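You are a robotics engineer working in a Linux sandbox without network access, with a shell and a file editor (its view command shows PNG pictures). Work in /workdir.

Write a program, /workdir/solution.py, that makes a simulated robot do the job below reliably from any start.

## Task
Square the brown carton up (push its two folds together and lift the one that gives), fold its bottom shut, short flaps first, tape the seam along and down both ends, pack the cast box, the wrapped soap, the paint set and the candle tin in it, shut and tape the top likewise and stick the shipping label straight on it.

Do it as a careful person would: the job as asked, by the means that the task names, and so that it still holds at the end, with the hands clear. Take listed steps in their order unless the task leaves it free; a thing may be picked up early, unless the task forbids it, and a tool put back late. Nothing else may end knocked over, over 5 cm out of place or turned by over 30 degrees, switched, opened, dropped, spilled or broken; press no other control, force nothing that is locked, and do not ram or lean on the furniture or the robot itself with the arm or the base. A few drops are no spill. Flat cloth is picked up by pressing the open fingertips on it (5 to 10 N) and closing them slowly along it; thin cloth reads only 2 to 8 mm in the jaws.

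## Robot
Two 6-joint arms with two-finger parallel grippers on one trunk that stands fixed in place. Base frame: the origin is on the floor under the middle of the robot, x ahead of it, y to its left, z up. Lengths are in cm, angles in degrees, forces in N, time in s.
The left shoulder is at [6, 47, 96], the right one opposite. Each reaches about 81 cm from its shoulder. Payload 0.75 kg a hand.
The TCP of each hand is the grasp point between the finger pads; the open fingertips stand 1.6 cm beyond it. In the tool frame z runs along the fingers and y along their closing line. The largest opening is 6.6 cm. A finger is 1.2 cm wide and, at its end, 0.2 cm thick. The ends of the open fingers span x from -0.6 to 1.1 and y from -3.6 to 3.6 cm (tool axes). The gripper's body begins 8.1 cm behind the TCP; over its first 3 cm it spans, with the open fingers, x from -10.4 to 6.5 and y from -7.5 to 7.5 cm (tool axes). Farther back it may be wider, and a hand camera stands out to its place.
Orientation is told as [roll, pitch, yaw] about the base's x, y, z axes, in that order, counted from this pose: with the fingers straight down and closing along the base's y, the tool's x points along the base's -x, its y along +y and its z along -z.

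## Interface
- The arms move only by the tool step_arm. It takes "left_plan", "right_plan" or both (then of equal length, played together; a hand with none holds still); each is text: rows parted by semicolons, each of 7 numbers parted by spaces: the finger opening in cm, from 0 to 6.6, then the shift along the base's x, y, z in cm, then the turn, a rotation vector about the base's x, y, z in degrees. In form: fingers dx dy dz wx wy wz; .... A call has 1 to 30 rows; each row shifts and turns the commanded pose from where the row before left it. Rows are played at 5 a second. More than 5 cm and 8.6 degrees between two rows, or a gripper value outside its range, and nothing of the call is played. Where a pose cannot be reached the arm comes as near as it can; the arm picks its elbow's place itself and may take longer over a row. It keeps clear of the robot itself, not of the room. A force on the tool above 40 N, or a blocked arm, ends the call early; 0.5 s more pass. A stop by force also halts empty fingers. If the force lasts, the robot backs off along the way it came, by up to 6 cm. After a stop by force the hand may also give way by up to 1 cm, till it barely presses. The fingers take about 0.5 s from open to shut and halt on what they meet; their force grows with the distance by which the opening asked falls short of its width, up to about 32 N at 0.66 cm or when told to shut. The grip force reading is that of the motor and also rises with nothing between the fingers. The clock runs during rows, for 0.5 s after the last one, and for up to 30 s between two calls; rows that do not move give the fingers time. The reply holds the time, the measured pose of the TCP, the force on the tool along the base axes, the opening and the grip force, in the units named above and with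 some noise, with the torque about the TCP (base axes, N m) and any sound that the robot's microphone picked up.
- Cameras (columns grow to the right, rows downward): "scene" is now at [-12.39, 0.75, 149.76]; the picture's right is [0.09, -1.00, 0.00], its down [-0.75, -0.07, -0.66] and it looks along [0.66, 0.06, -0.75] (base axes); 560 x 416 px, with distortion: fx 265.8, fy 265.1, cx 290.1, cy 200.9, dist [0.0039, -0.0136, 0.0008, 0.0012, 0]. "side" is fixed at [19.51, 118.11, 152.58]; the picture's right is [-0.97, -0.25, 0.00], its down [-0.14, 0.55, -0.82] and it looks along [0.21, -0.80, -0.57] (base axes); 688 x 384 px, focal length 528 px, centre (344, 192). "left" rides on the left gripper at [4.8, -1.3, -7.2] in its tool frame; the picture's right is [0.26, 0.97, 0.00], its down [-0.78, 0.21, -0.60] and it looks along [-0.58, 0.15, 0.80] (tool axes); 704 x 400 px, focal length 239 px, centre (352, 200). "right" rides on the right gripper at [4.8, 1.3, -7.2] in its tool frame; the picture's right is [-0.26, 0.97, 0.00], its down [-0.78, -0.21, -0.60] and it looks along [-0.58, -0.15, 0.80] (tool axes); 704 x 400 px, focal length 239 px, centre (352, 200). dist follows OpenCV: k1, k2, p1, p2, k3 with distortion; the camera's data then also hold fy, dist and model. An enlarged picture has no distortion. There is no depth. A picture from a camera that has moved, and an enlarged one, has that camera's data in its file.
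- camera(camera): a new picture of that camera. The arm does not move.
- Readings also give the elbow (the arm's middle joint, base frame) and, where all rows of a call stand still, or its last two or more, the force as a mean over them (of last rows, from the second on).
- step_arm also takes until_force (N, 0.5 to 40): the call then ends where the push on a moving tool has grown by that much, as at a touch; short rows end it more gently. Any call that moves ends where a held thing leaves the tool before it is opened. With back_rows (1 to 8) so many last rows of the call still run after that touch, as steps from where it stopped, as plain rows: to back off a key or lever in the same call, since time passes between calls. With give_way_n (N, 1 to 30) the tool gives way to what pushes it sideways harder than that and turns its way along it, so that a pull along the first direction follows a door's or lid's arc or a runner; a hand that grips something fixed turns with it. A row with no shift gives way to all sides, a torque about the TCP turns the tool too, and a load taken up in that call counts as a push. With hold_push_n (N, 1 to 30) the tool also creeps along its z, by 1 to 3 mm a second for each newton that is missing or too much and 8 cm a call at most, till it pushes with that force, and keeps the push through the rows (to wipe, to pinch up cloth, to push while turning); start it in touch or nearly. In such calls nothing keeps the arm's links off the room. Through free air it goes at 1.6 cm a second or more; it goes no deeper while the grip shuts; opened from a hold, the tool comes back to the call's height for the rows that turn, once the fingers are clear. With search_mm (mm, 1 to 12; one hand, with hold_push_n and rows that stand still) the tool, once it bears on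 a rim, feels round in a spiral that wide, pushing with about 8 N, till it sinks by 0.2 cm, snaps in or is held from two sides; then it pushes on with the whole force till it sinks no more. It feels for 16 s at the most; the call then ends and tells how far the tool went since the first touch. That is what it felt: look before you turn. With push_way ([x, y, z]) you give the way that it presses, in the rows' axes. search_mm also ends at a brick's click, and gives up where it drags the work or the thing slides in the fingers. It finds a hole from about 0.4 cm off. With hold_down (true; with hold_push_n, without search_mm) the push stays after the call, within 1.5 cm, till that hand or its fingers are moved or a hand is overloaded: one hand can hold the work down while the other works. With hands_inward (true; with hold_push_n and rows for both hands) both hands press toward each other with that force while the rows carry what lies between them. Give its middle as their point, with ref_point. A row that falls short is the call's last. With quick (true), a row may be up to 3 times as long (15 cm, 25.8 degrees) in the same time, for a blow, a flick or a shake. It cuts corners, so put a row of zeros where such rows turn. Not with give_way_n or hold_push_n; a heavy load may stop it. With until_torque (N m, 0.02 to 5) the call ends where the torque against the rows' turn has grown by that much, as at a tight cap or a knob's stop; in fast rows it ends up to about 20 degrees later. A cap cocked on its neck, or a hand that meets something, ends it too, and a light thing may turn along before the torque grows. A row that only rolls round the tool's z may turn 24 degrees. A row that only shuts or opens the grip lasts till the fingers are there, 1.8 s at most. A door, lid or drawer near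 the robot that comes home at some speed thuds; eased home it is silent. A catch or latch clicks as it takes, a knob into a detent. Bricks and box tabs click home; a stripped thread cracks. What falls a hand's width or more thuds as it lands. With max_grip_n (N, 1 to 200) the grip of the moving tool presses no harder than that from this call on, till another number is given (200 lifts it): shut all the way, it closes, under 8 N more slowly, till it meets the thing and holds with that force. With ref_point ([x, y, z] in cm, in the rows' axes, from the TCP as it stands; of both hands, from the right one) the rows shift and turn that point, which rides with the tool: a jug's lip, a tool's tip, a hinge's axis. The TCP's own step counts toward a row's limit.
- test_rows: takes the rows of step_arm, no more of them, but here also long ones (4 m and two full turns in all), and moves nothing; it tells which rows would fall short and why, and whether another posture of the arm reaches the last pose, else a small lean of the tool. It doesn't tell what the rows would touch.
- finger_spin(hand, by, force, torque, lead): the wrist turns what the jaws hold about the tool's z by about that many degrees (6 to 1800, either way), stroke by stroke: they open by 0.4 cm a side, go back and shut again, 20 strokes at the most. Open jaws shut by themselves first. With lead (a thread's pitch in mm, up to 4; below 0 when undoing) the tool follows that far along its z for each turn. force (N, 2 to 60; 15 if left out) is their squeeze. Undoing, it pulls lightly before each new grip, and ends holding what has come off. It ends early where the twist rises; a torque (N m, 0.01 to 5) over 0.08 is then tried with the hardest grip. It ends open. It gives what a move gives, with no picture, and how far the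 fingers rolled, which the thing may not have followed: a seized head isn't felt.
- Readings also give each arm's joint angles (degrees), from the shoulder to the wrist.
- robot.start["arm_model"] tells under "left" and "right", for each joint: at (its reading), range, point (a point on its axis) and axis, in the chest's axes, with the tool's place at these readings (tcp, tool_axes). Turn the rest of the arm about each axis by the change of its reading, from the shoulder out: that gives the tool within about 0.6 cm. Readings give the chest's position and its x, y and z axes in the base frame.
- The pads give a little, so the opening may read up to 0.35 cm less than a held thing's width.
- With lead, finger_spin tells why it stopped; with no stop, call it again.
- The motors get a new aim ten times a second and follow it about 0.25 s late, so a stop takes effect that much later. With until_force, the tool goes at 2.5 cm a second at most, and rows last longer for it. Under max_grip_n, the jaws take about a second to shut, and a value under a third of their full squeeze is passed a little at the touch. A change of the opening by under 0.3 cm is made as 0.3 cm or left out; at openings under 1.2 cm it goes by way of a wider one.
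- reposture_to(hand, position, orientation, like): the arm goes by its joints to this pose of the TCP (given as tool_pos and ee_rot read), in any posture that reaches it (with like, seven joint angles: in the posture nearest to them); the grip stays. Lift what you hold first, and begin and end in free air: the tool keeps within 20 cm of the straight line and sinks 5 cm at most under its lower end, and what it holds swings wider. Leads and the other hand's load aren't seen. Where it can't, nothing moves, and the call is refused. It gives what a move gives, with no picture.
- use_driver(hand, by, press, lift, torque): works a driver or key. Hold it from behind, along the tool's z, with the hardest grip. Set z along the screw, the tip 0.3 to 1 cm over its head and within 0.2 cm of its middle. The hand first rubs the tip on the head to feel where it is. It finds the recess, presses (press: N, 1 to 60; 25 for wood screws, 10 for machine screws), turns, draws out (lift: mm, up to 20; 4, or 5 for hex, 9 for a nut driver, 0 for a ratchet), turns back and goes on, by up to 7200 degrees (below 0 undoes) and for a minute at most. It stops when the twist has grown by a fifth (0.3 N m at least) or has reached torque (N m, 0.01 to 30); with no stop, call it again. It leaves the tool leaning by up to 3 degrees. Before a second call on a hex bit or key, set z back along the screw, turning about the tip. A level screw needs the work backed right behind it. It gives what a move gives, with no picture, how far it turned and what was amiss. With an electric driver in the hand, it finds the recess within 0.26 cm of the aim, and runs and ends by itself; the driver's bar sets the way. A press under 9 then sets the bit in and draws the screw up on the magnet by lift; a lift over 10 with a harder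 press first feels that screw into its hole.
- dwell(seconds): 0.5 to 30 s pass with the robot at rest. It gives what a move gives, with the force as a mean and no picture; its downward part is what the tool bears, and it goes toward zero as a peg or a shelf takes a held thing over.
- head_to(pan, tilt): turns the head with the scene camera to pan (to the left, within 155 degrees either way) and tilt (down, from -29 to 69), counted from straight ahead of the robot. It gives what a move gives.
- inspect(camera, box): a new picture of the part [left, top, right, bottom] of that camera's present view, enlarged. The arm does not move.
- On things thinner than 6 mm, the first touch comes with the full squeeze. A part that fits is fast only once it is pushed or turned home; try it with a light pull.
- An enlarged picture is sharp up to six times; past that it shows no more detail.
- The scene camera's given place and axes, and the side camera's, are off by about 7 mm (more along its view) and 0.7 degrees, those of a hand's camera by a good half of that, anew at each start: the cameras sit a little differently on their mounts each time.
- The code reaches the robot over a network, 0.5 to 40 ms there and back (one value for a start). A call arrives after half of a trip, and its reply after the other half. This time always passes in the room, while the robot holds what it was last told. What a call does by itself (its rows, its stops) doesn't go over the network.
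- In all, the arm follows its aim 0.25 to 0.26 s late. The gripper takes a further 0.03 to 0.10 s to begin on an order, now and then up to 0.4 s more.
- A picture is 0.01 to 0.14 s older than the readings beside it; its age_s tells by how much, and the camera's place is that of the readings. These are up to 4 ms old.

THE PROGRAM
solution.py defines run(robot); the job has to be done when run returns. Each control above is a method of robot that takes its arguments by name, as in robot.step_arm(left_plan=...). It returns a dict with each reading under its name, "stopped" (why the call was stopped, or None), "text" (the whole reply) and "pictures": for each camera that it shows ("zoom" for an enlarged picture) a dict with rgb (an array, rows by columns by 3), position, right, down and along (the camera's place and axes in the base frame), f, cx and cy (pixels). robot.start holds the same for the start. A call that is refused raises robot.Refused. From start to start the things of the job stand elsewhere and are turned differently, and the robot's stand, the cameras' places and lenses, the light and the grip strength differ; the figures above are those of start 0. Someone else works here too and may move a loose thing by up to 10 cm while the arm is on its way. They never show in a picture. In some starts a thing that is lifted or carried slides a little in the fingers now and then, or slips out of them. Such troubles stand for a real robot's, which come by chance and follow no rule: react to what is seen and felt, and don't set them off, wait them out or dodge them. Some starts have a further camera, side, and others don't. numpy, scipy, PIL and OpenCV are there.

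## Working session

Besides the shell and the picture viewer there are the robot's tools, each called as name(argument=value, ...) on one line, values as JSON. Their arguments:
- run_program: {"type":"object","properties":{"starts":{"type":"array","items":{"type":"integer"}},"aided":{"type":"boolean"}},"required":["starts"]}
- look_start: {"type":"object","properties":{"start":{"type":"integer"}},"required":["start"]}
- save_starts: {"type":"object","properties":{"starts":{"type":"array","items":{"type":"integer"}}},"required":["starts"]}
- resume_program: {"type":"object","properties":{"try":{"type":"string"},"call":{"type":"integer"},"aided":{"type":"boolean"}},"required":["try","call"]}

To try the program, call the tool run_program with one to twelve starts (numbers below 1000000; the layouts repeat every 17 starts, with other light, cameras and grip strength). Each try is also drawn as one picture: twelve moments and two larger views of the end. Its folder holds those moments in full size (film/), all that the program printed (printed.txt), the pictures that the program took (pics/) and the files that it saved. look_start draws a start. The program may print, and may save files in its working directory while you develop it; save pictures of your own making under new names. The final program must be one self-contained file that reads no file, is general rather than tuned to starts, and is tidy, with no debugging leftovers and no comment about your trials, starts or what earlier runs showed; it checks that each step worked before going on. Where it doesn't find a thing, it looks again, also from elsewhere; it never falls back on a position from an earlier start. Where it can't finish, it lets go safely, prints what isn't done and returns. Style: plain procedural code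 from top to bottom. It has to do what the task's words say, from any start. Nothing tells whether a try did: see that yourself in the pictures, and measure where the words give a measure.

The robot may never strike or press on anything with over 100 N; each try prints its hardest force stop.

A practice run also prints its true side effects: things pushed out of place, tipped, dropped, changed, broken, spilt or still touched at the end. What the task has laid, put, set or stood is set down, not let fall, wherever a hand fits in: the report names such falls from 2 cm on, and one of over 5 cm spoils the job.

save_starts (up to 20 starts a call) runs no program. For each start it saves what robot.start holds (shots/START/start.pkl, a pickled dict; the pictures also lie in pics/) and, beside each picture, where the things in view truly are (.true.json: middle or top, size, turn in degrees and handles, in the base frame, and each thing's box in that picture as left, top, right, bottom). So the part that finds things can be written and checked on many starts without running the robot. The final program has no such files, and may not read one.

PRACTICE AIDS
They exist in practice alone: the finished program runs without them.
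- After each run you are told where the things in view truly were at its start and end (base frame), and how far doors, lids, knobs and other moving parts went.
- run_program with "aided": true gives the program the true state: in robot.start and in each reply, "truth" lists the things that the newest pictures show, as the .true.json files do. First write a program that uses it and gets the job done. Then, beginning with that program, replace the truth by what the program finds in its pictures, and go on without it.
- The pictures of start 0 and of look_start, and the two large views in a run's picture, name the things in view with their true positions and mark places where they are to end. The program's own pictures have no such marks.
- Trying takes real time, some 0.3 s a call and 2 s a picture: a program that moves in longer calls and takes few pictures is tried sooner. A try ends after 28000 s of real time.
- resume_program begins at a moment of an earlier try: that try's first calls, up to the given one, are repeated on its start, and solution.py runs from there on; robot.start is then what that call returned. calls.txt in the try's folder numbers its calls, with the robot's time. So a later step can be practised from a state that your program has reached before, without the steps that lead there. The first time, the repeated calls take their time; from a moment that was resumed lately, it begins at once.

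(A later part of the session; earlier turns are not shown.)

View /workdir/v/a.png

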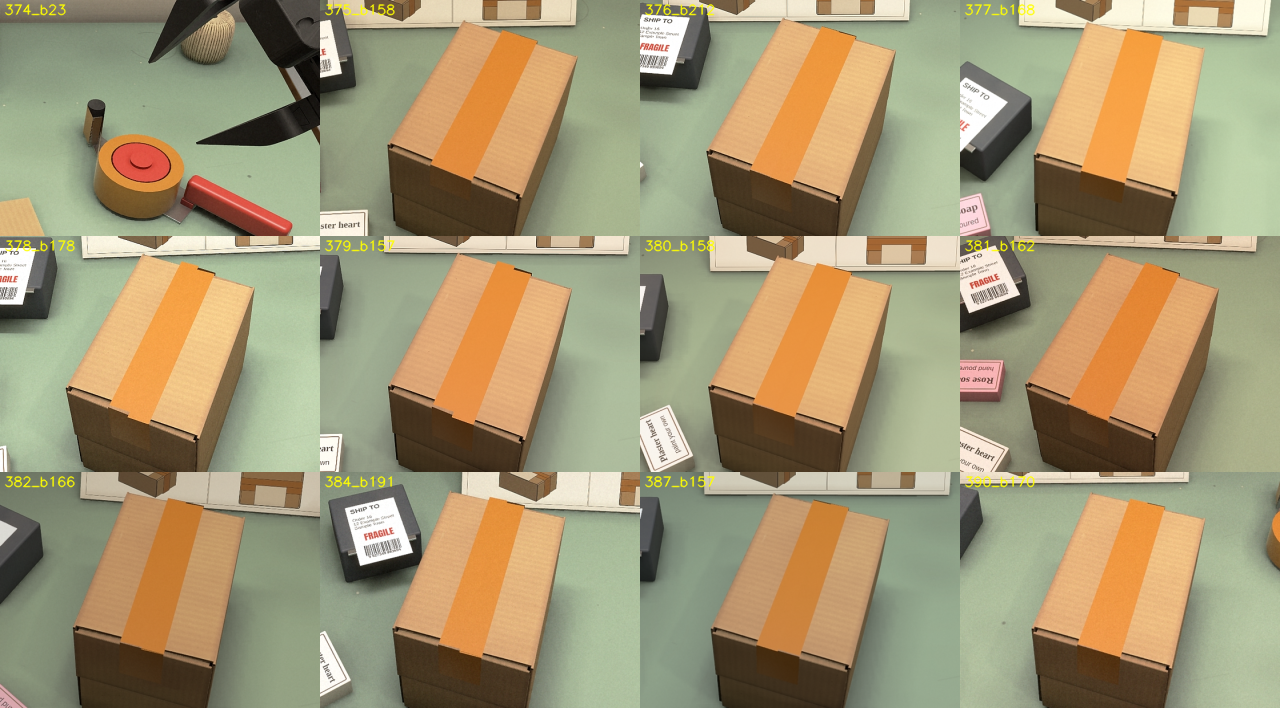

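```bash
cd /workdir && cmp solution.py dev/final_106.py && echo same && python3 -m py_compile solution.py && wc -l solution.py
```

```text
same
2072 solution.py
```

run_program(starts=[383,385,386,388,389,391,393,394,397,401,403,425])

```text
start 383: the program ran to its end; ended at 959 s after 483 calls; force stops 0; side effects: none; picture: runs/106_start383/film.png
truly, at the start (base frame, cm): brown carton middle [32.2, -0.5, 74.2], turned -78.0 degrees; cast box middle [23.1, 18.2, 75.5], turned -88.0 degrees; brown carton inside top [28.1, -1.4, 81.8], turned -78.0 degrees; wrapped soap middle [42.0, 16.7, 75.3], turned 92.0 degrees; paint set middle [23.8, -37.0, 75.6], turned -84.0 degrees; candle tin middle [28.8, 30.3, 75.8], turned 69.0 degrees; shipping label middle [53.0, 25.3, 81.5], turned -118.0 degrees; label feeder middle [55.3, 24.1, 77.7], turned -118.0 degrees; brown carton front bottom flap middle [23.8, -2.4, 74.2], turned to 0.0 degrees (shut 90.0, open 0.0); brown carton left bottom flap middle [23.4, 1.1, 74.8], turned to 0.0 degrees (shut 90.0, open 0.0); brown carton left wall middle [31.5, 2.9, 74.8], turned to 2.0 degrees (shut 90.0, open 0.0); brown carton back bottom flap middle [27.1, -17.0, 75.1], turned to 0.0 degrees (shut 90.0, open 0.0); brown carton back wall middle [35.5, -15.1, 75.1], turned to 178.0 degrees (shut 90.0, open 0.0); brown carton left top flap middle [39.5, 4.7, 74.8], turned to 0.0 degrees (shut 90.0, open 0.0); brown carton front top flap middle [40.7, 1.4, 74.2], turned to 0.0 degrees (shut 90.0, open 0.0); brown carton back top flap middle [43.9, -13.3, 75.1], turned to 0.0 degrees (shut 90.0, open 0.0)
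truly, at the end (base frame, cm): brown carton middle [35.5, -9.1, 79.0], turned 164.0 degrees; cast box middle [39.1, -3.7, 76.1], turned -106.0 degrees; brown carton inside top [37.6, -1.7, 74.8], turned 164.0 degrees; wrapped soap middle [32.3, -3.3, 76.0], turned 77.0 degrees; paint set middle [38.1, -3.3, 79.1], turned -109.0 degrees; candle tin middle [36.2, 3.6, 76.5], turned -65.0 degrees; shipping label middle [37.8, 1.8, 84.0], turned -106.0 degrees; red tape gun middle [44.8, -49.0, 76.9], turned 43.0 degrees
truly, parts that move: brown carton front bottom flap turns from 90 (shut) to 0 (open) degrees: 0 at the start, 0 to 90.8 on the way, 90 at the end; brown carton left bottom flap turns from 90 (shut) to 0 (open) degrees: 0 at the start, -1.6 to 169.1 on the way, 89.7 at the end; brown carton left wall turns from 90 (shut) to 0 (open) degrees: 2 at the start, 2 to 135 on the way, 89.5 at the end; brown carton back bottom flap turns from 90 (shut) to 0 (open) degrees: 0 at the start, -0.4 to 90.8 on the way, 90 at the end; brown carton back wall turns from 90 (shut) to 0 (open) degrees: 178 at the start, 45 to 178 on the way, 90.5 at the end; brown carton left top flap turns from 90 (shut) to 0 (open) degrees: 0 at the start, -1.4 to 169.6 on the way, 98.8 at the end; brown carton front top flap turns from 90 (shut) to 0 (open) degrees: 0 at the start, -1.3 to 90.8 on the way, 90.3 at the end; brown carton back top flap turns from 90 (shut) to 0 (open) degrees: 0 at the start, -120.3 to 90.8 on the way, 90.3 at the end
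Finished.

start 385: the program ran to its end; ended at 854 s after 440 calls; force stops 0; side effects: none; picture: runs/106_start385/film.png
truly, at the start (base frame, cm): brown carton middle [36.7, 6.3, 74.2], turned -86.0 degrees; cast box middle [25.5, 25.1, 75.5], turned -113.0 degrees; brown carton inside top [32.5, 6.0, 81.8], turned -86.0 degrees; wrapped soap middle [35.7, 46.4, 75.3], turned -97.0 degrees; paint set middle [23.5, -31.2, 75.6], turned -77.0 degrees; candle tin middle [42.9, 34.3, 75.8], turned 36.0 degrees; shipping label middle [55.2, 29.6, 81.5], turned -72.0 degrees; brown carton front bottom flap middle [28.1, 5.6, 74.2], turned to 0.0 degrees (shut 90.0, open 0.0); brown carton left bottom flap middle [28.2, 9.2, 74.8], turned to 0.0 degrees (shut 90.0, open 0.0); brown carton back bottom flap middle [29.2, -9.3, 75.1], turned to 0.0 degrees (shut 90.0, open 0.0); brown carton left wall middle [36.4, 9.8, 74.8], turned to 2.0 degrees (shut 90.0, open 0.0); brown carton back wall middle [37.8, -8.6, 75.1], turned to 178.0 degrees (shut 90.0, open 0.0); brown carton left top flap middle [44.6, 10.5, 74.8], turned to 0.0 degrees (shut 90.0, open 0.0); brown carton front top flap middle [45.3, 7.0, 74.2], turned to 0.0 degrees (shut 90.0, open 0.0); brown carton back top flap middle [46.4, -8.0, 75.1], turned to 0.0 degrees (shut 90.0, open 0.0); label feeder middle [57.6, 30.4, 77.7], turned -72.0 degrees
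truly, at the end (base frame, cm): brown carton middle [36.3, -8.3, 79.0], turned 168.0 degrees; cast box middle [40.0, -3.2, 76.1], turned -102.0 degrees; brown carton inside top [37.8, -0.8, 74.8], turned 168.0 degrees; wrapped soap middle [32.6, -2.2, 76.0], turned 80.0 degrees; paint set middle [38.9, -2.4, 79.1], turned -103.0 degrees; candle tin middle [36.1, 4.1, 76.4], turned -96.0 degrees; shipping label middle [37.7, 2.1, 84.0], turned -104.0 degrees; red tape gun middle [43.2, -38.8, 76.9], turned 17.0 degrees; candle jar middle [36.0, -80.5, 77.0], turned -90.0 degrees; candle jar middle [45.5, -80.5, 77.0], turned -90.0 degrees
truly, parts that move: brown carton front bottom flap turns from 90 (shut) to 0 (open) degrees: 0 at the start, 0 to 90.5 on the way, 90 at the end; brown carton left bottom flap turns from 90 (shut) to 0 (open) degrees: 0 at the start, -1.9 to 165.3 on the way, 89.7 at the end; brown carton back bottom flap turns from 90 (shut) to 0 (open) degrees: 0 at the start, 0 to 90.5 on the way, 90 at the end; brown carton left wall turns from 90 (shut) to 0 (open) degrees: 2 at the start, 2 to 135 on the way, 87.4 at the end; brown carton back wall turns from 90 (shut) to 0 (open) degrees: 178 at the start, 45 to 178 on the way, 92.6 at the end; brown carton left top flap turns from 90 (shut) to 0 (open) degrees: 0 at the start, -1.5 to 170.5 on the way, 98 at the end; brown carton front top flap turns from 90 (shut) to 0 (open) degrees: 0 at the start, -0.9 to 90.5 on the way, 90.3 at the end; brown carton back top flap turns from 90 (shut) to 0 (open) degrees: 0 at the start, -120.8 to 90.4 on the way, 90.3 at the end
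Finished.

start 386: the program ran to its end; ended at 886 s after 421 calls; force stops 1, the hardest at 43 N; side effects: none; picture: runs/106_start386/film.png
truly, at the start (base frame, cm): brown carton middle [35.4, -4.7, 74.2], turned -70.0 degrees; cast box middle [30.7, 17.3, 75.5], turned 102.0 degrees; brown carton inside top [31.4, -6.2, 81.8], turned -70.0 degrees; wrapped soap middle [39.7, 15.3, 75.3], turned -71.0 degrees; paint set middle [27.2, -38.6, 75.6], turned -92.0 degrees; candle tin middle [54.2, 14.5, 75.8], turned -126.0 degrees; shipping label middle [37.6, 32.4, 81.5], turned -91.0 degrees; brown carton back wall middle [40.5, -18.8, 75.1], turned to 178.0 degrees (shut 90.0, open 0.0); brown carton front bottom flap middle [27.3, -7.7, 74.2], turned to 0.0 degrees (shut 90.0, open 0.0); brown carton back bottom flap middle [32.4, -21.8, 75.1], turned to 0.0 degrees (shut 90.0, open 0.0); brown carton left bottom flap middle [26.4, -4.3, 74.8], turned to 0.0 degrees (shut 90.0, open 0.0); brown carton left wall middle [34.2, -1.4, 74.8], turned to 2.0 degrees (shut 90.0, open 0.0); brown carton right bottom flap middle [34.0, -25.0, 74.4], turned to -0.0 degrees (shut 90.0, open 0.0); brown carton right wall middle [41.7, -22.1, 74.4], turned to 2.0 degrees (shut 90.0, open 0.0); brown carton front top flap middle [43.5, -1.8, 74.2], turned to 0.0 degrees (shut 90.0, open 0.0); brown carton back top flap middle [48.6, -15.9, 75.1], turned to 0.0 degrees (shut 90.0, open 0.0)
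truly, at the end (base frame, cm): brown carton middle [36.7, -11.5, 79.0], turned 167.0 degrees; cast box middle [39.7, -6.2, 76.1], turned 76.0 degrees; brown carton inside top [38.5, -4.0, 74.8], turned 167.0 degrees; wrapped soap middle [33.1, -5.5, 76.0], turned -103.0 degrees; paint set middle [39.4, -5.3, 79.1], turned -106.0 degrees; candle tin middle [36.6, 0.9, 76.5], turned 132.0 degrees; shipping label middle [39.0, -0.8, 84.0], turned -104.0 degrees; label feeder middle [40.2, 32.3, 77.7], turned -91.0 degrees; red tape gun middle [49.5, -49.0, 76.9], turned 19.0 degrees
truly, parts that move: brown carton back wall turns from 90 (shut) to 0 (open) degrees: 178 at the start, 45 to 178 on the way, 91.5 at the end; brown carton front bottom flap turns from 90 (shut) to 0 (open) degrees: 0 at the start, 0 to 91.1 on the way, 90 at the end; brown carton back bottom flap turns from 90 (shut) to 0 (open) degrees: 0 at the start, 0 to 90.7 on the way, 90 at the end; brown carton left bottom flap turns from 90 (shut) to 0 (open) degrees: 0 at the start, 0 to 171.8 on the way, 89.7 at the end; brown carton left wall turns from 90 (shut) to 0 (open) degrees: 2 at the start, 2 to 135 on the way, 88.5 at the end; brown carton right bottom flap turns from 90 (shut) to 0 (open) degrees: -0 at the start, -1.4 to 169.5 on the way, 89.7 at the end; brown carton right wall turns from 90 (shut) to 0 (open) degrees: 2 at the start, 2 to 135 on the way, 88.5 at the end; brown carton front top flap turns from 90 (shut) to 0 (open) degrees: 0 at the start, -1.3 to 90.7 on the way, 90.4 at the end
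Finished.

start 388: the program ran to its end; ended at 322 s after 158 calls; force stops 4, the hardest at 40 N; side effects: none; picture: runs/106_start388/film.png
truly, at the start (base frame, cm): brown carton middle [31.1, 1.4, 74.2], turned -89.0 degrees; cast box middle [39.6, 28.5, 75.5], turned 8.0 degrees; brown carton inside top [26.9, 1.4, 81.8], turned -89.0 degrees; wrapped soap middle [36.6, 18.1, 75.3], turned -6.0 degrees; paint set middle [22.7, -34.1, 75.6], turned -77.0 degrees; candle tin middle [26.5, 24.0, 75.8], turned -77.0 degrees; shipping label middle [52.4, 29.4, 81.5], turned -103.0 degrees; brown carton back wall middle [31.2, -13.6, 75.1], turned to 178.0 degrees (shut 90.0, open 0.0); brown carton back bottom flap middle [22.6, -13.7, 75.1], turned to 0.0 degrees (shut 90.0, open 0.0); brown carton front bottom flap middle [22.4, 1.3, 74.2], turned to 0.0 degrees (shut 90.0, open 0.0); brown carton left wall middle [31.0, 4.9, 74.8], turned to 2.0 degrees (shut 90.0, open 0.0); brown carton right wall middle [31.3, -17.1, 74.4], turned to 2.0 degrees (shut 90.0, open 0.0); brown carton left bottom flap middle [22.8, 4.8, 74.8], turned to 0.0 degrees (shut 90.0, open 0.0); brown carton right bottom flap middle [23.0, -17.2, 74.4], turned to -0.0 degrees (shut 90.0, open 0.0); brown carton back top flap middle [39.9, -13.5, 75.1], turned to 0.0 degrees (shut 90.0, open 0.0); brown carton front top flap middle [39.7, 1.5, 74.2], turned to 0.0 degrees (shut 90.0, open 0.0)
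truly, at the end (base frame, cm): brown carton middle [31.8, -9.3, 86.4], turned -21.0 degrees; cast box middle [39.6, 28.5, 75.5], turned 8.0 degrees; brown carton inside top [34.5, -2.1, 90.6], turned -21.0 degrees; wrapped soap middle [36.6, 18.1, 75.3], turned -6.0 degrees; paint set middle [22.7, -34.1, 75.6], turned -77.0 degrees; candle tin middle [26.5, 24.0, 75.8], turned -77.0 degrees; shipping label middle [52.4, 29.4, 81.5], turned -103.0 degrees; candle jar middle [36.0, -85.5, 77.0], turned -90.0 degrees
truly, parts that move: brown carton back wall turns from 90 (shut) to 0 (open) degrees: 178 at the start, 45 to 178 on the way, 91.1 at the end; brown carton back bottom flap turns from 90 (shut) to 0 (open) degrees: 0 at the start, 0 to 90.9 on the way, 52.2 at the end; brown carton front bottom flap turns from 90 (shut) to 0 (open) degrees: 0 at the start, 0 to 91.1 on the way, 53.8 at the end; brown carton left wall turns from 90 (shut) to 0 (open) degrees: 2 at the start, 2 to 135 on the way, 90.1 at the end; brown carton right wall turns from 90 (shut) to 0 (open) degrees: 2 at the start, 2 to 135 on the way, 90.1 at the end; brown carton left bottom flap turns from 90 (shut) to 0 (open) degrees: 0 at the start, -1.6 to 172 on the way, 99.1 at the end; brown carton right bottom flap turns from 90 (shut) to 0 (open) degrees: -0 at the start, -1.1 to 169.9 on the way, 98.1 at the end; brown carton back top flap turns from 90 (shut) to 0 (open) degrees: 0 at the start, -0.1 to 0.8 on the way, -0.1 at the end
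Stopped: I do not find the tape gun lying right. Not done: shutting and taping the bottom, turning it over, packing, shutting and taping the top, sticking the label on.

start 389: the program ran to its end; ended at 905 s after 448 calls; force stops 0; side effects: none; picture: runs/106_start389/film.png
truly, at the start (base frame, cm): brown carton middle [35.5, -12.5, 74.2], turned -90.0 degrees; cast box middle [25.5, 7.5, 75.5], turned -88.0 degrees; brown carton inside top [31.3, -12.5, 81.8], turned -90.0 degrees; wrapped soap middle [37.5, 7.0, 75.3], turned 151.0 degrees; paint set middle [24.5, -47.0, 75.6], turned -88.0 degrees; candle tin middle [36.1, 21.9, 75.8], turned 41.0 degrees; shipping label middle [47.5, 13.0, 81.5], turned -90.0 degrees; brown carton back wall middle [35.5, -27.5, 75.1], turned to 178.0 degrees (shut 90.0, open 0.0); brown carton back bottom flap middle [26.9, -27.5, 75.1], turned to 0.0 degrees (shut 90.0, open 0.0); brown carton back top flap middle [44.1, -27.5, 75.1], turned to 0.0 degrees (shut 90.0, open 0.0); brown carton right wall middle [35.5, -31.0, 74.4], turned to 2.0 degrees (shut 90.0, open 0.0); brown carton left bottom flap middle [27.3, -9.0, 74.8], turned to 0.0 degrees (shut 90.0, open 0.0); brown carton right bottom flap middle [27.3, -31.0, 74.4], turned to -0.0 degrees (shut 90.0, open 0.0); brown carton left wall middle [35.5, -9.0, 74.8], turned to 2.0 degrees (shut 90.0, open 0.0); brown carton right top flap middle [43.7, -31.0, 74.4], turned to -0.0 degrees (shut 90.0, open 0.0); label feeder middle [50.1, 13.0, 77.7], turned -90.0 degrees
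truly, at the end (base frame, cm): brown carton middle [38.7, -16.8, 79.0], turned 166.0 degrees; cast box middle [42.8, -11.5, 76.1], turned -103.0 degrees; brown carton inside top [40.6, -9.3, 74.8], turned 166.0 degrees; wrapped soap middle [35.9, -11.0, 76.0], turned -103.0 degrees; paint set middle [41.5, -11.2, 79.1], turned 77.0 degrees; candle tin middle [39.3, -4.2, 76.4], turned -88.0 degrees; shipping label middle [41.4, -6.4, 83.9], turned -105.0 degrees; red tape gun middle [42.8, -54.7, 76.9], turned 34.0 degrees
truly, parts that move: brown carton back wall turns from 90 (shut) to 0 (open) degrees: 178 at the start, 45 to 178 on the way, 90.7 at the end; brown carton back bottom flap turns from 90 (shut) to 0 (open) degrees: 0 at the start, 0 to 90.8 on the way, 90 at the end; brown carton back top flap turns from 90 (shut) to 0 (open) degrees: 0 at the start, -119.2 to 90.9 on the way, 90.7 at the end; brown carton right wall turns from 90 (shut) to 0 (open) degrees: 2 at the start, 2 to 135 on the way, 89.3 at the end; brown carton left bottom flap turns from 90 (shut) to 0 (open) degrees: 0 at the start, -1.6 to 169.4 on the way, 89.7 at the end; brown carton right bottom flap turns from 90 (shut) to 0 (open) degrees: -0 at the start, -1.2 to 169 on the way, 89.7 at the end; brown carton left wall turns from 90 (shut) to 0 (open) degrees: 2 at the start, 2 to 135 on the way, 89.3 at the end; brown carton right top flap turns from 90 (shut) to 0 (open) degrees: -0 at the start, -0 to 171.4 on the way, 100.5 at the end
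Finished.

start 391: the program ran to its end; ended at 433 s after 266 calls; force stops 0; side effects: none; picture: runs/106_start391/film.png
truly, at the start (base frame, cm): brown carton middle [42.9, 10.0, 74.2], turned -78.0 degrees; cast box middle [39.6, 32.8, 75.5], turned -108.0 degrees; brown carton inside top [38.8, 9.1, 81.8], turned -78.0 degrees; wrapped soap middle [47.6, 32.6, 75.3], turned -90.0 degrees; paint set middle [39.3, -26.5, 75.6], turned -86.0 degrees; candle tin middle [38.5, 43.7, 75.8], turned -109.0 degrees; shipping label middle [62.8, 43.6, 81.5], turned -102.0 degrees; brown carton back bottom flap middle [37.5, -6.5, 75.1], turned to 0.0 degrees (shut 90.0, open 0.0); brown carton front bottom flap middle [34.4, 8.2, 74.2], turned to 0.0 degrees (shut 90.0, open 0.0); brown carton left bottom flap middle [34.1, 11.7, 74.8], turned to 0.0 degrees (shut 90.0, open 0.0); brown carton back wall middle [45.9, -4.7, 75.1], turned to 178.0 degrees (shut 90.0, open 0.0); brown carton left wall middle [42.2, 13.4, 74.8], turned to 2.0 degrees (shut 90.0, open 0.0); brown carton back top flap middle [54.4, -3.0, 75.1], turned to 0.0 degrees (shut 90.0, open 0.0); brown carton front top flap middle [51.3, 11.7, 74.2], turned to 0.0 degrees (shut 90.0, open 0.0); brown carton left top flap middle [50.3, 15.1, 74.8], turned to 0.0 degrees (shut 90.0, open 0.0); label feeder middle [65.3, 43.1, 77.7], turned -102.0 degrees
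truly, at the end (base frame, cm): brown carton middle [39.1, -0.1, 86.4], turned -88.0 degrees; cast box middle [39.6, 32.8, 75.5], turned -108.0 degrees; brown carton inside top [46.8, 0.1, 90.6], turned -88.0 degrees; wrapped soap middle [47.6, 32.6, 75.3], turned -90.0 degrees; paint set middle [39.3, -26.5, 75.6], turned -86.0 degrees; candle tin middle [38.5, 43.7, 75.8], turned -109.0 degrees; shipping label middle [62.8, 43.6, 81.5], turned -102.0 degrees; candle jar middle [51.0, -75.5, 77.0], turned -90.0 degrees
truly, parts that move: brown carton back bottom flap turns from 90 (shut) to 0 (open) degrees: 0 at the start, -0.3 to 0 on the way, -0.3 at the end; brown carton front bottom flap turns from 90 (shut) to 0 (open) degrees: 0 at the start, 0 to 1.1 on the way, 1 at the end; brown carton left bottom flap turns from 90 (shut) to 0 (open) degrees: 0 at the start, -0.5 to 2.7 on the way, -0.2 at the end; brown carton back wall turns from 90 (shut) to 0 (open) degrees: 178 at the start, 45 to 178 on the way, 90 at the end; brown carton left wall turns from 90 (shut) to 0 (open) degrees: 2 at the start, 2 to 135 on the way, 90 at the end; brown carton back top flap turns from 90 (shut) to 0 (open) degrees: 0 at the start, -0.1 to 0.5 on the way, 0.5 at the end; brown carton front top flap turns from 90 (shut) to 0 (open) degrees: 0 at the start, 0 to 0.8 on the way, 0.8 at the end; brown carton left top flap turns from 90 (shut) to 0 (open) degrees: 0 at the start, 0 to 0 on the way, -0 at the end
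Stopped: the flaps do not fold shut. Not done: shutting and taping the bottom, turning it over, packing, shutting and taping the top, sticking the label on.

start 393: the program ran to its end; ended at 954 s after 469 calls; force stops 0; side effects: none; picture: runs/106_start393/film.png
truly, at the start (base frame, cm): brown carton middle [36.4, 4.0, 74.2], turned -102.0 degrees; cast box middle [34.3, 25.6, 75.5], turned 50.0 degrees; brown carton inside top [32.3, 4.8, 81.8], turned -102.0 degrees; wrapped soap middle [29.3, 37.9, 75.3], turned -9.0 degrees; paint set middle [22.9, -32.3, 75.6], turned -76.0 degrees; candle tin middle [47.3, 42.6, 75.8], turned 169.0 degrees; shipping label middle [51.3, 21.5, 81.5], turned -95.0 degrees; brown carton left bottom flap middle [29.1, 9.1, 74.8], turned to 0.0 degrees (shut 90.0, open 0.0); label feeder middle [53.9, 21.3, 77.7], turned -95.0 degrees; brown carton left wall middle [37.2, 7.4, 74.8], turned to 2.0 degrees (shut 90.0, open 0.0); brown carton back bottom flap middle [24.8, -8.9, 75.1], turned to 0.0 degrees (shut 90.0, open 0.0); brown carton back wall middle [33.2, -10.7, 75.1], turned to 178.0 degrees (shut 90.0, open 0.0); brown carton front bottom flap middle [28.0, 5.8, 74.2], turned to 0.0 degrees (shut 90.0, open 0.0); brown carton left top flap middle [45.2, 5.6, 74.8], turned to 0.0 degrees (shut 90.0, open 0.0); brown carton back top flap middle [41.7, -12.5, 75.1], turned to 0.0 degrees (shut 90.0, open 0.0); brown carton front top flap middle [44.8, 2.1, 74.2], turned to 0.0 degrees (shut 90.0, open 0.0)
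truly, at the end (base frame, cm): brown carton middle [36.8, -8.8, 79.0], turned 164.0 degrees; cast box middle [41.6, -4.0, 76.2], turned -109.0 degrees; brown carton inside top [39.0, -1.5, 74.8], turned 164.0 degrees; wrapped soap middle [34.0, -2.9, 76.0], turned 74.0 degrees; paint set middle [39.6, -3.1, 79.0], turned 70.0 degrees; candle tin middle [37.7, 3.7, 76.5], turned 34.0 degrees; shipping label middle [39.9, 1.0, 84.0], turned -106.0 degrees; red tape gun middle [42.4, -40.7, 76.9], turned 46.0 degrees; candle jar middle [36.0, -85.5, 77.0], turned -90.0 degrees
truly, parts that move: brown carton left bottom flap turns from 90 (shut) to 0 (open) degrees: 0 at the start, -0.6 to 165.7 on the way, 89.7 at the end; brown carton left wall turns from 90 (shut) to 0 (open) degrees: 2 at the start, 2 to 135 on the way, 90.2 at the end; brown carton back bottom flap turns from 90 (shut) to 0 (open) degrees: 0 at the start, 0 to 90.9 on the way, 90 at the end; brown carton back wall turns from 90 (shut) to 0 (open) degrees: 178 at the start, 45 to 178 on the way, 89.8 at the end; brown carton front bottom flap turns from 90 (shut) to 0 (open) degrees: 0 at the start, -0.2 to 91.2 on the way, 90 at the end; brown carton left top flap turns from 90 (shut) to 0 (open) degrees: 0 at the start, -1.5 to 137.9 on the way, 90 at the end; brown carton back top flap turns from 90 (shut) to 0 (open) degrees: 0 at the start, -116 to 90.3 on the way, 90.3 at the end; brown carton front top flap turns from 90 (shut) to 0 (open) degrees: 0 at the start, -0.9 to 90.4 on the way, 90.2 at the end
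Finished.

start 394: the program ran to its end; ended at 972 s after 504 calls; force stops 1, the hardest at 42 N; side effects: none; picture: runs/106_start394/film.png
truly, at the start (base frame, cm): brown carton middle [39.5, -15.3, 74.2], turned -64.0 degrees; cast box middle [30.8, 26.5, 75.5], turned 46.0 degrees; brown carton inside top [35.7, -17.2, 81.8], turned -64.0 degrees; wrapped soap middle [28.6, 10.8, 75.3], turned -73.0 degrees; paint set middle [23.4, -33.4, 75.6], turned -103.0 degrees; candle tin middle [41.3, 27.5, 75.8], turned -148.0 degrees; shipping label middle [40.7, 11.0, 81.5], turned -126.0 degrees; label feeder middle [42.8, 9.5, 77.7], turned -126.0 degrees; brown carton front bottom flap middle [31.7, -19.1, 74.2], turned to 0.0 degrees (shut 90.0, open 0.0); brown carton back bottom flap middle [38.2, -32.6, 75.1], turned to 0.0 degrees (shut 90.0, open 0.0); brown carton left bottom flap middle [30.5, -15.7, 74.8], turned to 0.0 degrees (shut 90.0, open 0.0); brown carton back wall middle [46.0, -28.8, 75.1], turned to 178.0 degrees (shut 90.0, open 0.0); brown carton left wall middle [37.9, -12.2, 74.8], turned to 2.0 degrees (shut 90.0, open 0.0); brown carton front top flap middle [47.2, -11.6, 74.2], turned to 0.0 degrees (shut 90.0, open 0.0); brown carton left top flap middle [45.4, -8.6, 74.8], turned to 0.0 degrees (shut 90.0, open 0.0); brown carton back top flap middle [53.7, -25.1, 75.1], turned to 0.0 degrees (shut 90.0, open 0.0)
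truly, at the end (base frame, cm): brown carton middle [36.2, -13.6, 79.0], turned 154.0 degrees; cast box middle [40.6, -9.1, 76.1], turned 62.0 degrees; brown carton inside top [39.5, -6.7, 74.8], turned 154.0 degrees; wrapped soap middle [34.0, -7.6, 76.0], turned -114.0 degrees; paint set middle [40.5, -8.8, 79.2], turned -118.0 degrees; candle tin middle [38.7, -1.6, 76.5], turned 95.0 degrees; shipping label middle [41.2, -3.3, 84.0], turned -116.0 degrees; red tape gun middle [44.0, -55.6, 76.9], turned 32.0 degrees
truly, parts that move: brown carton front bottom flap turns from 90 (shut) to 0 (open) degrees: 0 at the start, 0 to 91.1 on the way, 90 at the end; brown carton back bottom flap turns from 90 (shut) to 0 (open) degrees: 0 at the start, 0 to 90.8 on the way, 90 at the end; brown carton left bottom flap turns from 90 (shut) to 0 (open) degrees: 0 at the start, -0.5 to 167.6 on the way, 89.7 at the end; brown carton back wall turns from 90 (shut) to 0 (open) degrees: 178 at the start, 45 to 178 on the way, 90.7 at the end; brown carton left wall turns from 90 (shut) to 0 (open) degrees: 2 at the start, 2 to 135 on the way, 89.3 at the end; brown carton front top flap turns from 90 (shut) to 0 (open) degrees: 0 at the start, -2.4 to 90.7 on the way, 90.2 at the end; brown carton left top flap turns from 90 (shut) to 0 (open) degrees: 0 at the start, 0 to 172 on the way, 96.6 at the end; brown carton back top flap turns from 90 (shut) to 0 (open) degrees: 0 at the start, -112.5 to 90.6 on the way, 90.2 at the end
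Finished.

start 397: the program ran to its end; ended at 965 s after 471 calls; force stops 0; side effects: none; picture: runs/106_start397/film.png
truly, at the start (base frame, cm): brown carton middle [35.5, -2.5, 74.2], turned -90.0 degrees; cast box middle [30.8, 13.7, 75.5], turned 31.0 degrees; brown carton inside top [31.3, -2.5, 81.8], turned -90.0 degrees; wrapped soap middle [27.8, 37.5, 75.3], turned 164.0 degrees; paint set middle [24.5, -37.0, 75.6], turned -88.0 degrees; candle tin middle [42.7, 35.5, 75.8], turned -21.0 degrees; shipping label middle [47.5, 23.0, 81.5], turned -90.0 degrees; label feeder middle [50.1, 23.0, 77.7], turned -90.0 degrees; brown carton back bottom flap middle [26.9, -17.5, 75.1], turned to 0.0 degrees (shut 90.0, open 0.0); brown carton left wall middle [35.5, 1.0, 74.8], turned to 2.0 degrees (shut 90.0, open 0.0); brown carton front bottom flap middle [26.9, -2.5, 74.2], turned to 0.0 degrees (shut 90.0, open 0.0); brown carton back wall middle [35.5, -17.5, 75.1], turned to 178.0 degrees (shut 90.0, open 0.0); brown carton left bottom flap middle [27.3, 1.0, 74.8], turned to 0.0 degrees (shut 90.0, open 0.0); brown carton left top flap middle [43.7, 1.0, 74.8], turned to 0.0 degrees (shut 90.0, open 0.0); brown carton front top flap middle [44.1, -2.5, 74.2], turned to 0.0 degrees (shut 90.0, open 0.0); brown carton back top flap middle [44.1, -17.5, 75.1], turned to 0.0 degrees (shut 90.0, open 0.0)
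truly, at the end (base frame, cm): brown carton middle [37.2, -8.4, 79.0], turned 168.0 degrees; cast box middle [40.9, -4.0, 76.1], turned -104.0 degrees; brown carton inside top [38.8, -0.9, 74.8], turned 168.0 degrees; wrapped soap middle [33.8, -2.2, 76.0], turned -101.0 degrees; paint set middle [39.4, -2.7, 79.1], turned -103.0 degrees; candle tin middle [37.0, 4.1, 76.5], turned -127.0 degrees; shipping label middle [39.9, 2.4, 84.0], turned -102.0 degrees; red tape gun middle [43.2, -45.2, 76.9], turned 33.0 degrees
truly, parts that move: brown carton back bottom flap turns from 90 (shut) to 0 (open) degrees: 0 at the start, 0 to 90.9 on the way, 90 at the end; brown carton left wall turns from 90 (shut) to 0 (open) degrees: 2 at the start, 2 to 135 on the way, 89.2 at the end; brown carton front bottom flap turns from 90 (shut) to 0 (open) degrees: 0 at the start, 0 to 91 on the way, 90 at the end; brown carton back wall turns from 90 (shut) to 0 (open) degrees: 178 at the start, 45 to 178 on the way, 90.8 at the end; brown carton left bottom flap turns from 90 (shut) to 0 (open) degrees: 0 at the start, -0.6 to 169.2 on the way, 89.7 at the end; brown carton left top flap turns from 90 (shut) to 0 (open) degrees: 0 at the start, -1.5 to 171.3 on the way, 100.2 at the end; brown carton front top flap turns from 90 (shut) to 0 (open) degrees: 0 at the start, -1.2 to 90.9 on the way, 90.4 at the end; brown carton back top flap turns from 90 (shut) to 0 (open) degrees: 0 at the start, -119.3 to 90.7 on the way, 90.4 at the end
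Finished.

start 401: the program ran to its end; ended at 935 s after 454 calls; force stops 0; side effects: none; picture: runs/106_start401/film.png
truly, at the start (base frame, cm): brown carton middle [29.0, -16.5, 74.2], turned -68.0 degrees; cast box middle [30.4, 16.9, 75.5], turned -149.0 degrees; brown carton inside top [25.1, -18.1, 81.8], turned -68.0 degrees; wrapped soap middle [34.8, 6.1, 75.3], turned 45.0 degrees; paint set middle [22.0, -46.4, 75.6], turned -85.0 degrees; candle tin middle [38.5, 31.1, 75.8], turned 73.0 degrees; shipping label middle [49.3, 10.4, 81.5], turned -72.0 degrees; brown carton back wall middle [34.7, -30.4, 75.1], turned to 178.0 degrees (shut 90.0, open 0.0); brown carton back top flap middle [42.7, -27.1, 75.1], turned to 0.0 degrees (shut 90.0, open 0.0); brown carton back bottom flap middle [26.7, -33.6, 75.1], turned to 0.0 degrees (shut 90.0, open 0.0); label feeder middle [51.8, 11.2, 77.7], turned -72.0 degrees; brown carton left top flap middle [35.3, -10.1, 74.8], turned to 0.0 degrees (shut 90.0, open 0.0); brown carton front top flap middle [37.0, -13.2, 74.2], turned to 0.0 degrees (shut 90.0, open 0.0); brown carton left wall middle [27.7, -13.3, 74.8], turned to 2.0 degrees (shut 90.0, open 0.0); brown carton left bottom flap middle [20.0, -16.4, 74.8], turned to 0.0 degrees (shut 90.0, open 0.0); red tape gun middle [45.9, -56.7, 76.9], turned 14.0 degrees
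truly, at the end (base frame, cm): brown carton middle [32.3, -22.2, 79.0], turned 166.0 degrees; cast box middle [36.2, -17.4, 76.1], turned -106.0 degrees; brown carton inside top [34.2, -14.8, 74.8], turned 166.0 degrees; wrapped soap middle [28.9, -16.0, 76.0], turned -104.0 degrees; paint set middle [35.3, -16.3, 79.1], turned 75.0 degrees; candle tin middle [32.6, -9.9, 76.4], turned -31.0 degrees; shipping label middle [34.4, -12.0, 84.0], turned -105.0 degrees; red tape gun middle [45.1, -56.9, 76.9], turned 12.0 degrees; brown carton front top flap middle [33.2, -18.5, 83.8], turned to 90.5 degrees (shut 90.0, open 0.0)
truly, parts that move: brown carton back wall turns from 90 (shut) to 0 (open) degrees: 178 at the start, 45 to 178 on the way, 91.9 at the end; brown carton back top flap turns from 90 (shut) to 0 (open) degrees: 0 at the start, -118.8 to 90.4 on the way, 90.4 at the end; brown carton back bottom flap turns from 90 (shut) to 0 (open) degrees: 0 at the start, 0 to 90.6 on the way, 90 at the end; brown carton left top flap turns from 90 (shut) to 0 (open) degrees: 0 at the start, -1.5 to 169.2 on the way, 99.5 at the end; brown carton front top flap turns from 90 (shut) to 0 (open) degrees: 0 at the start, -1.1 to 90.7 on the way, 90.5 at the end; brown carton left wall turns from 90 (shut) to 0 (open) degrees: 2 at the start, 2 to 135 on the way, 88.1 at the end; brown carton left bottom flap turns from 90 (shut) to 0 (open) degrees: 0 at the start, -1.1 to 168.6 on the way, 89.7 at the end; brown carton front bottom flap turns from 90 (shut) to 0 (open) degrees: 0 at the start, 0 to 90.9 on the way, 90 at the end
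Finished.

start 403: the program ran to its end; ended at 869 s after 414 calls; force stops 0; side effects: none; picture: runs/106_start403/film.png
truly, at the start (base frame, cm): brown carton middle [35.4, -4.7, 74.2], turned -70.0 degrees; cast box middle [30.7, 17.3, 75.5], turned 102.0 degrees; brown carton inside top [31.4, -6.2, 81.8], turned -70.0 degrees; wrapped soap middle [39.7, 15.3, 75.3], turned -71.0 degrees; paint set middle [27.2, -38.6, 75.6], turned -92.0 degrees; candle tin middle [54.2, 14.5, 75.8], turned -126.0 degrees; shipping label middle [37.6, 32.4, 81.5], turned -91.0 degrees; brown carton back wall middle [40.5, -18.8, 75.1], turned to 178.0 degrees (shut 90.0, open 0.0); brown carton back bottom flap middle [32.4, -21.8, 75.1], turned to 0.0 degrees (shut 90.0, open 0.0); brown carton right wall middle [41.7, -22.1, 74.4], turned to 2.0 degrees (shut 90.0, open 0.0); brown carton right bottom flap middle [34.0, -25.0, 74.4], turned to -0.0 degrees (shut 90.0, open 0.0); brown carton back top flap middle [48.6, -15.9, 75.1], turned to 0.0 degrees (shut 90.0, open 0.0); brown carton right top flap middle [49.5, -19.3, 74.4], turned to -0.0 degrees (shut 90.0, open 0.0); brown carton front bottom flap middle [27.3, -7.7, 74.2], turned to 0.0 degrees (shut 90.0, open 0.0); brown carton left wall middle [34.2, -1.4, 74.8], turned to 2.0 degrees (shut 90.0, open 0.0); brown carton left bottom flap middle [26.4, -4.3, 74.8], turned to 0.0 degrees (shut 90.0, open 0.0)
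truly, at the end (base frame, cm): brown carton middle [36.2, -11.3, 79.0], turned 167.0 degrees; cast box middle [39.1, -6.0, 76.1], turned 76.0 degrees; brown carton inside top [37.9, -3.8, 74.8], turned 167.0 degrees; wrapped soap middle [32.6, -5.2, 76.0], turned -104.0 degrees; paint set middle [39.0, -5.2, 79.1], turned -104.0 degrees; candle tin middle [36.2, 1.2, 76.4], turned 132.0 degrees; shipping label middle [38.8, -0.7, 84.0], turned -103.0 degrees; red tape gun middle [48.9, -48.7, 76.9], turned 22.0 degrees; label feeder middle [40.2, 32.3, 77.7], turned -91.0 degrees
truly, parts that move: brown carton back wall turns from 90 (shut) to 0 (open) degrees: 178 at the start, 45 to 178 on the way, 91.3 at the end; brown carton back bottom flap turns from 90 (shut) to 0 (open) degrees: 0 at the start, -1.2 to 90.9 on the way, 90 at the end; brown carton right wall turns from 90 (shut) to 0 (open) degrees: 2 at the start, 2 to 135 on the way, 88.7 at the end; brown carton right bottom flap turns from 90 (shut) to 0 (open) degrees: -0 at the start, -2.7 to 170.2 on the way, 89.7 at the end; brown carton back top flap turns from 90 (shut) to 0 (open) degrees: 0 at the start, -118.6 to 90.6 on the way, 90.5 at the end; brown carton right top flap turns from 90 (shut) to 0 (open) degrees: -0 at the start, -1.5 to 142.5 on the way, 93.8 at the end; brown carton front bottom flap turns from 90 (shut) to 0 (open) degrees: 0 at the start, -0.9 to 91.4 on the way, 90 at the end; brown carton left wall turns from 90 (shut) to 0 (open) degrees: 2 at the start, 2 to 135 on the way, 88.7 at the end
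Finished.

start 425: the program ran to its end; ended at 931 s after 426 calls; force stops 0; side effects: none; picture: runs/106_start425/film.png
truly, at the start (base frame, cm): brown carton middle [42.9, 10.0, 74.2], turned -78.0 degrees; cast box middle [39.6, 32.8, 75.5], turned -108.0 degrees; brown carton inside top [38.8, 9.1, 81.8], turned -78.0 degrees; wrapped soap middle [47.6, 32.6, 75.3], turned -90.0 degrees; paint set middle [39.3, -26.5, 75.6], turned -86.0 degrees; candle tin middle [38.5, 43.7, 75.8], turned -109.0 degrees; shipping label middle [62.8, 43.6, 81.5], turned -102.0 degrees; brown carton back bottom flap middle [37.5, -6.5, 75.1], turned to 0.0 degrees (shut 90.0, open 0.0); brown carton front bottom flap middle [34.4, 8.2, 74.2], turned to 0.0 degrees (shut 90.0, open 0.0); brown carton left wall middle [42.2, 13.4, 74.8], turned to 2.0 degrees (shut 90.0, open 0.0); brown carton left bottom flap middle [34.1, 11.7, 74.8], turned to 0.0 degrees (shut 90.0, open 0.0); brown carton left top flap middle [50.3, 15.1, 74.8], turned to 0.0 degrees (shut 90.0, open 0.0); brown carton right bottom flap middle [38.6, -9.8, 74.4], turned to -0.0 degrees (shut 90.0, open 0.0); brown carton back wall middle [45.9, -4.7, 75.1], turned to 178.0 degrees (shut 90.0, open 0.0); label feeder middle [65.3, 43.1, 77.7], turned -102.0 degrees; brown carton right wall middle [46.7, -8.2, 74.4], turned to 2.0 degrees (shut 90.0, open 0.0)
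truly, at the end (base frame, cm): brown carton middle [42.0, -14.7, 79.0], turned 167.0 degrees; cast box middle [45.5, -9.6, 76.1], turned 77.0 degrees; brown carton inside top [43.8, -7.2, 74.8], turned 167.0 degrees; wrapped soap middle [38.7, -8.5, 76.0], turned -103.0 degrees; paint set middle [44.8, -9.1, 79.1], turned 77.0 degrees; candle tin middle [42.5, -2.1, 76.4], turned 122.0 degrees; shipping label middle [45.2, -4.0, 84.0], turned -102.0 degrees; candle jar middle [51.0, -75.5, 77.0], turned -90.0 degrees
truly, parts that move: brown carton back bottom flap turns from 90 (shut) to 0 (open) degrees: 0 at the start, -0.2 to 90.7 on the way, 90 at the end; brown carton front bottom flap turns from 90 (shut) to 0 (open) degrees: 0 at the start, -0.3 to 90.8 on the way, 90 at the end; brown carton left wall turns from 90 (shut) to 0 (open) degrees: 2 at the start, 2 to 135 on the way, 89.2 at the end; brown carton left bottom flap turns from 90 (shut) to 0 (open) degrees: 0 at the start, -0.6 to 168.6 on the way, 89.7 at the end; brown carton left top flap turns from 90 (shut) to 0 (open) degrees: 0 at the start, -1.5 to 166.9 on the way, 98.2 at the end; brown carton right bottom flap turns from 90 (shut) to 0 (open) degrees: -0 at the start, -2.9 to 167.9 on the way, 89.7 at the end; brown carton back wall turns from 90 (shut) to 0 (open) degrees: 178 at the start, 45 to 178 on the way, 90.8 at the end; brown carton right wall turns from 90 (shut) to 0 (open) degrees: 2 at the start, 2 to 135 on the way, 89.2 at the end
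Finished.
```

```bash
cd /workdir && cat runs/106_start388/printed.txt && tail -40 runs/106_start388/calls.txt | cut -c1-220; ls runs/106_start388/pics | tail -30
```

```text
Stopped: I do not find the tape gun lying right. Not done: shutting and taping the bottom, turning it over, packing, shutting and taping the top, sticking the label on.
119 257.6 s step_arm
120 258.9 s step_arm
121 264.0 s step_arm
122 264.0 s inspect
123 268.1 s step_arm
124 269.3 s step_arm
125 270.7 s step_arm
126 271.6 s step_arm
127 272.5 s step_arm
128 273.8 s step_arm
129 277.5 s step_arm
130 277.5 s inspect
131 281.6 s step_arm
132 282.7 s step_arm
133 284.0 s step_arm
134 284.9 s step_arm
135 285.8 s step_arm
136 287.1 s step_arm
137 290.8 s step_arm
138 290.8 s inspect
139 295.0 s step_arm
140 296.1 s step_arm
141 297.4 s step_arm
142 298.3 s step_arm
143 299.2 s step_arm
144 300.5 s step_arm
145 304.2 s step_arm
146 304.2 s inspect
147 308.4 s step_arm
148 309.5 s step_arm
149 310.7 s step_arm
150 311.6 s step_arm
151 312.5 s step_arm
152 313.9 s step_arm
153 315.0 s step_arm
154 315.9 s step_arm
155 316.8 s step_arm
156 317.7 s step_arm
157 318.6 s step_arm
158 322.1 s step_arm
088_zoom.json
088_zoom.png
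090_zoom.json
090_zoom.png
091_zoom.json
091_zoom.png
093_zoom.json
093_zoom.png
103_zoom.json
103_zoom.png
104_zoom.json
104_zoom.png
107_zoom.json
107_zoom.png
121_zoom.json
121_zoom.png
130_zoom.json
130_zoom.png
133_zoom.json
133_zoom.png
140_zoom.json
140_zoom.png
150_zoom.json
150_zoom.png
159_zoom.json
159_zoom.png
168_zoom.json
168_zoom.png
177_zoom.json
177_zoom.png
```

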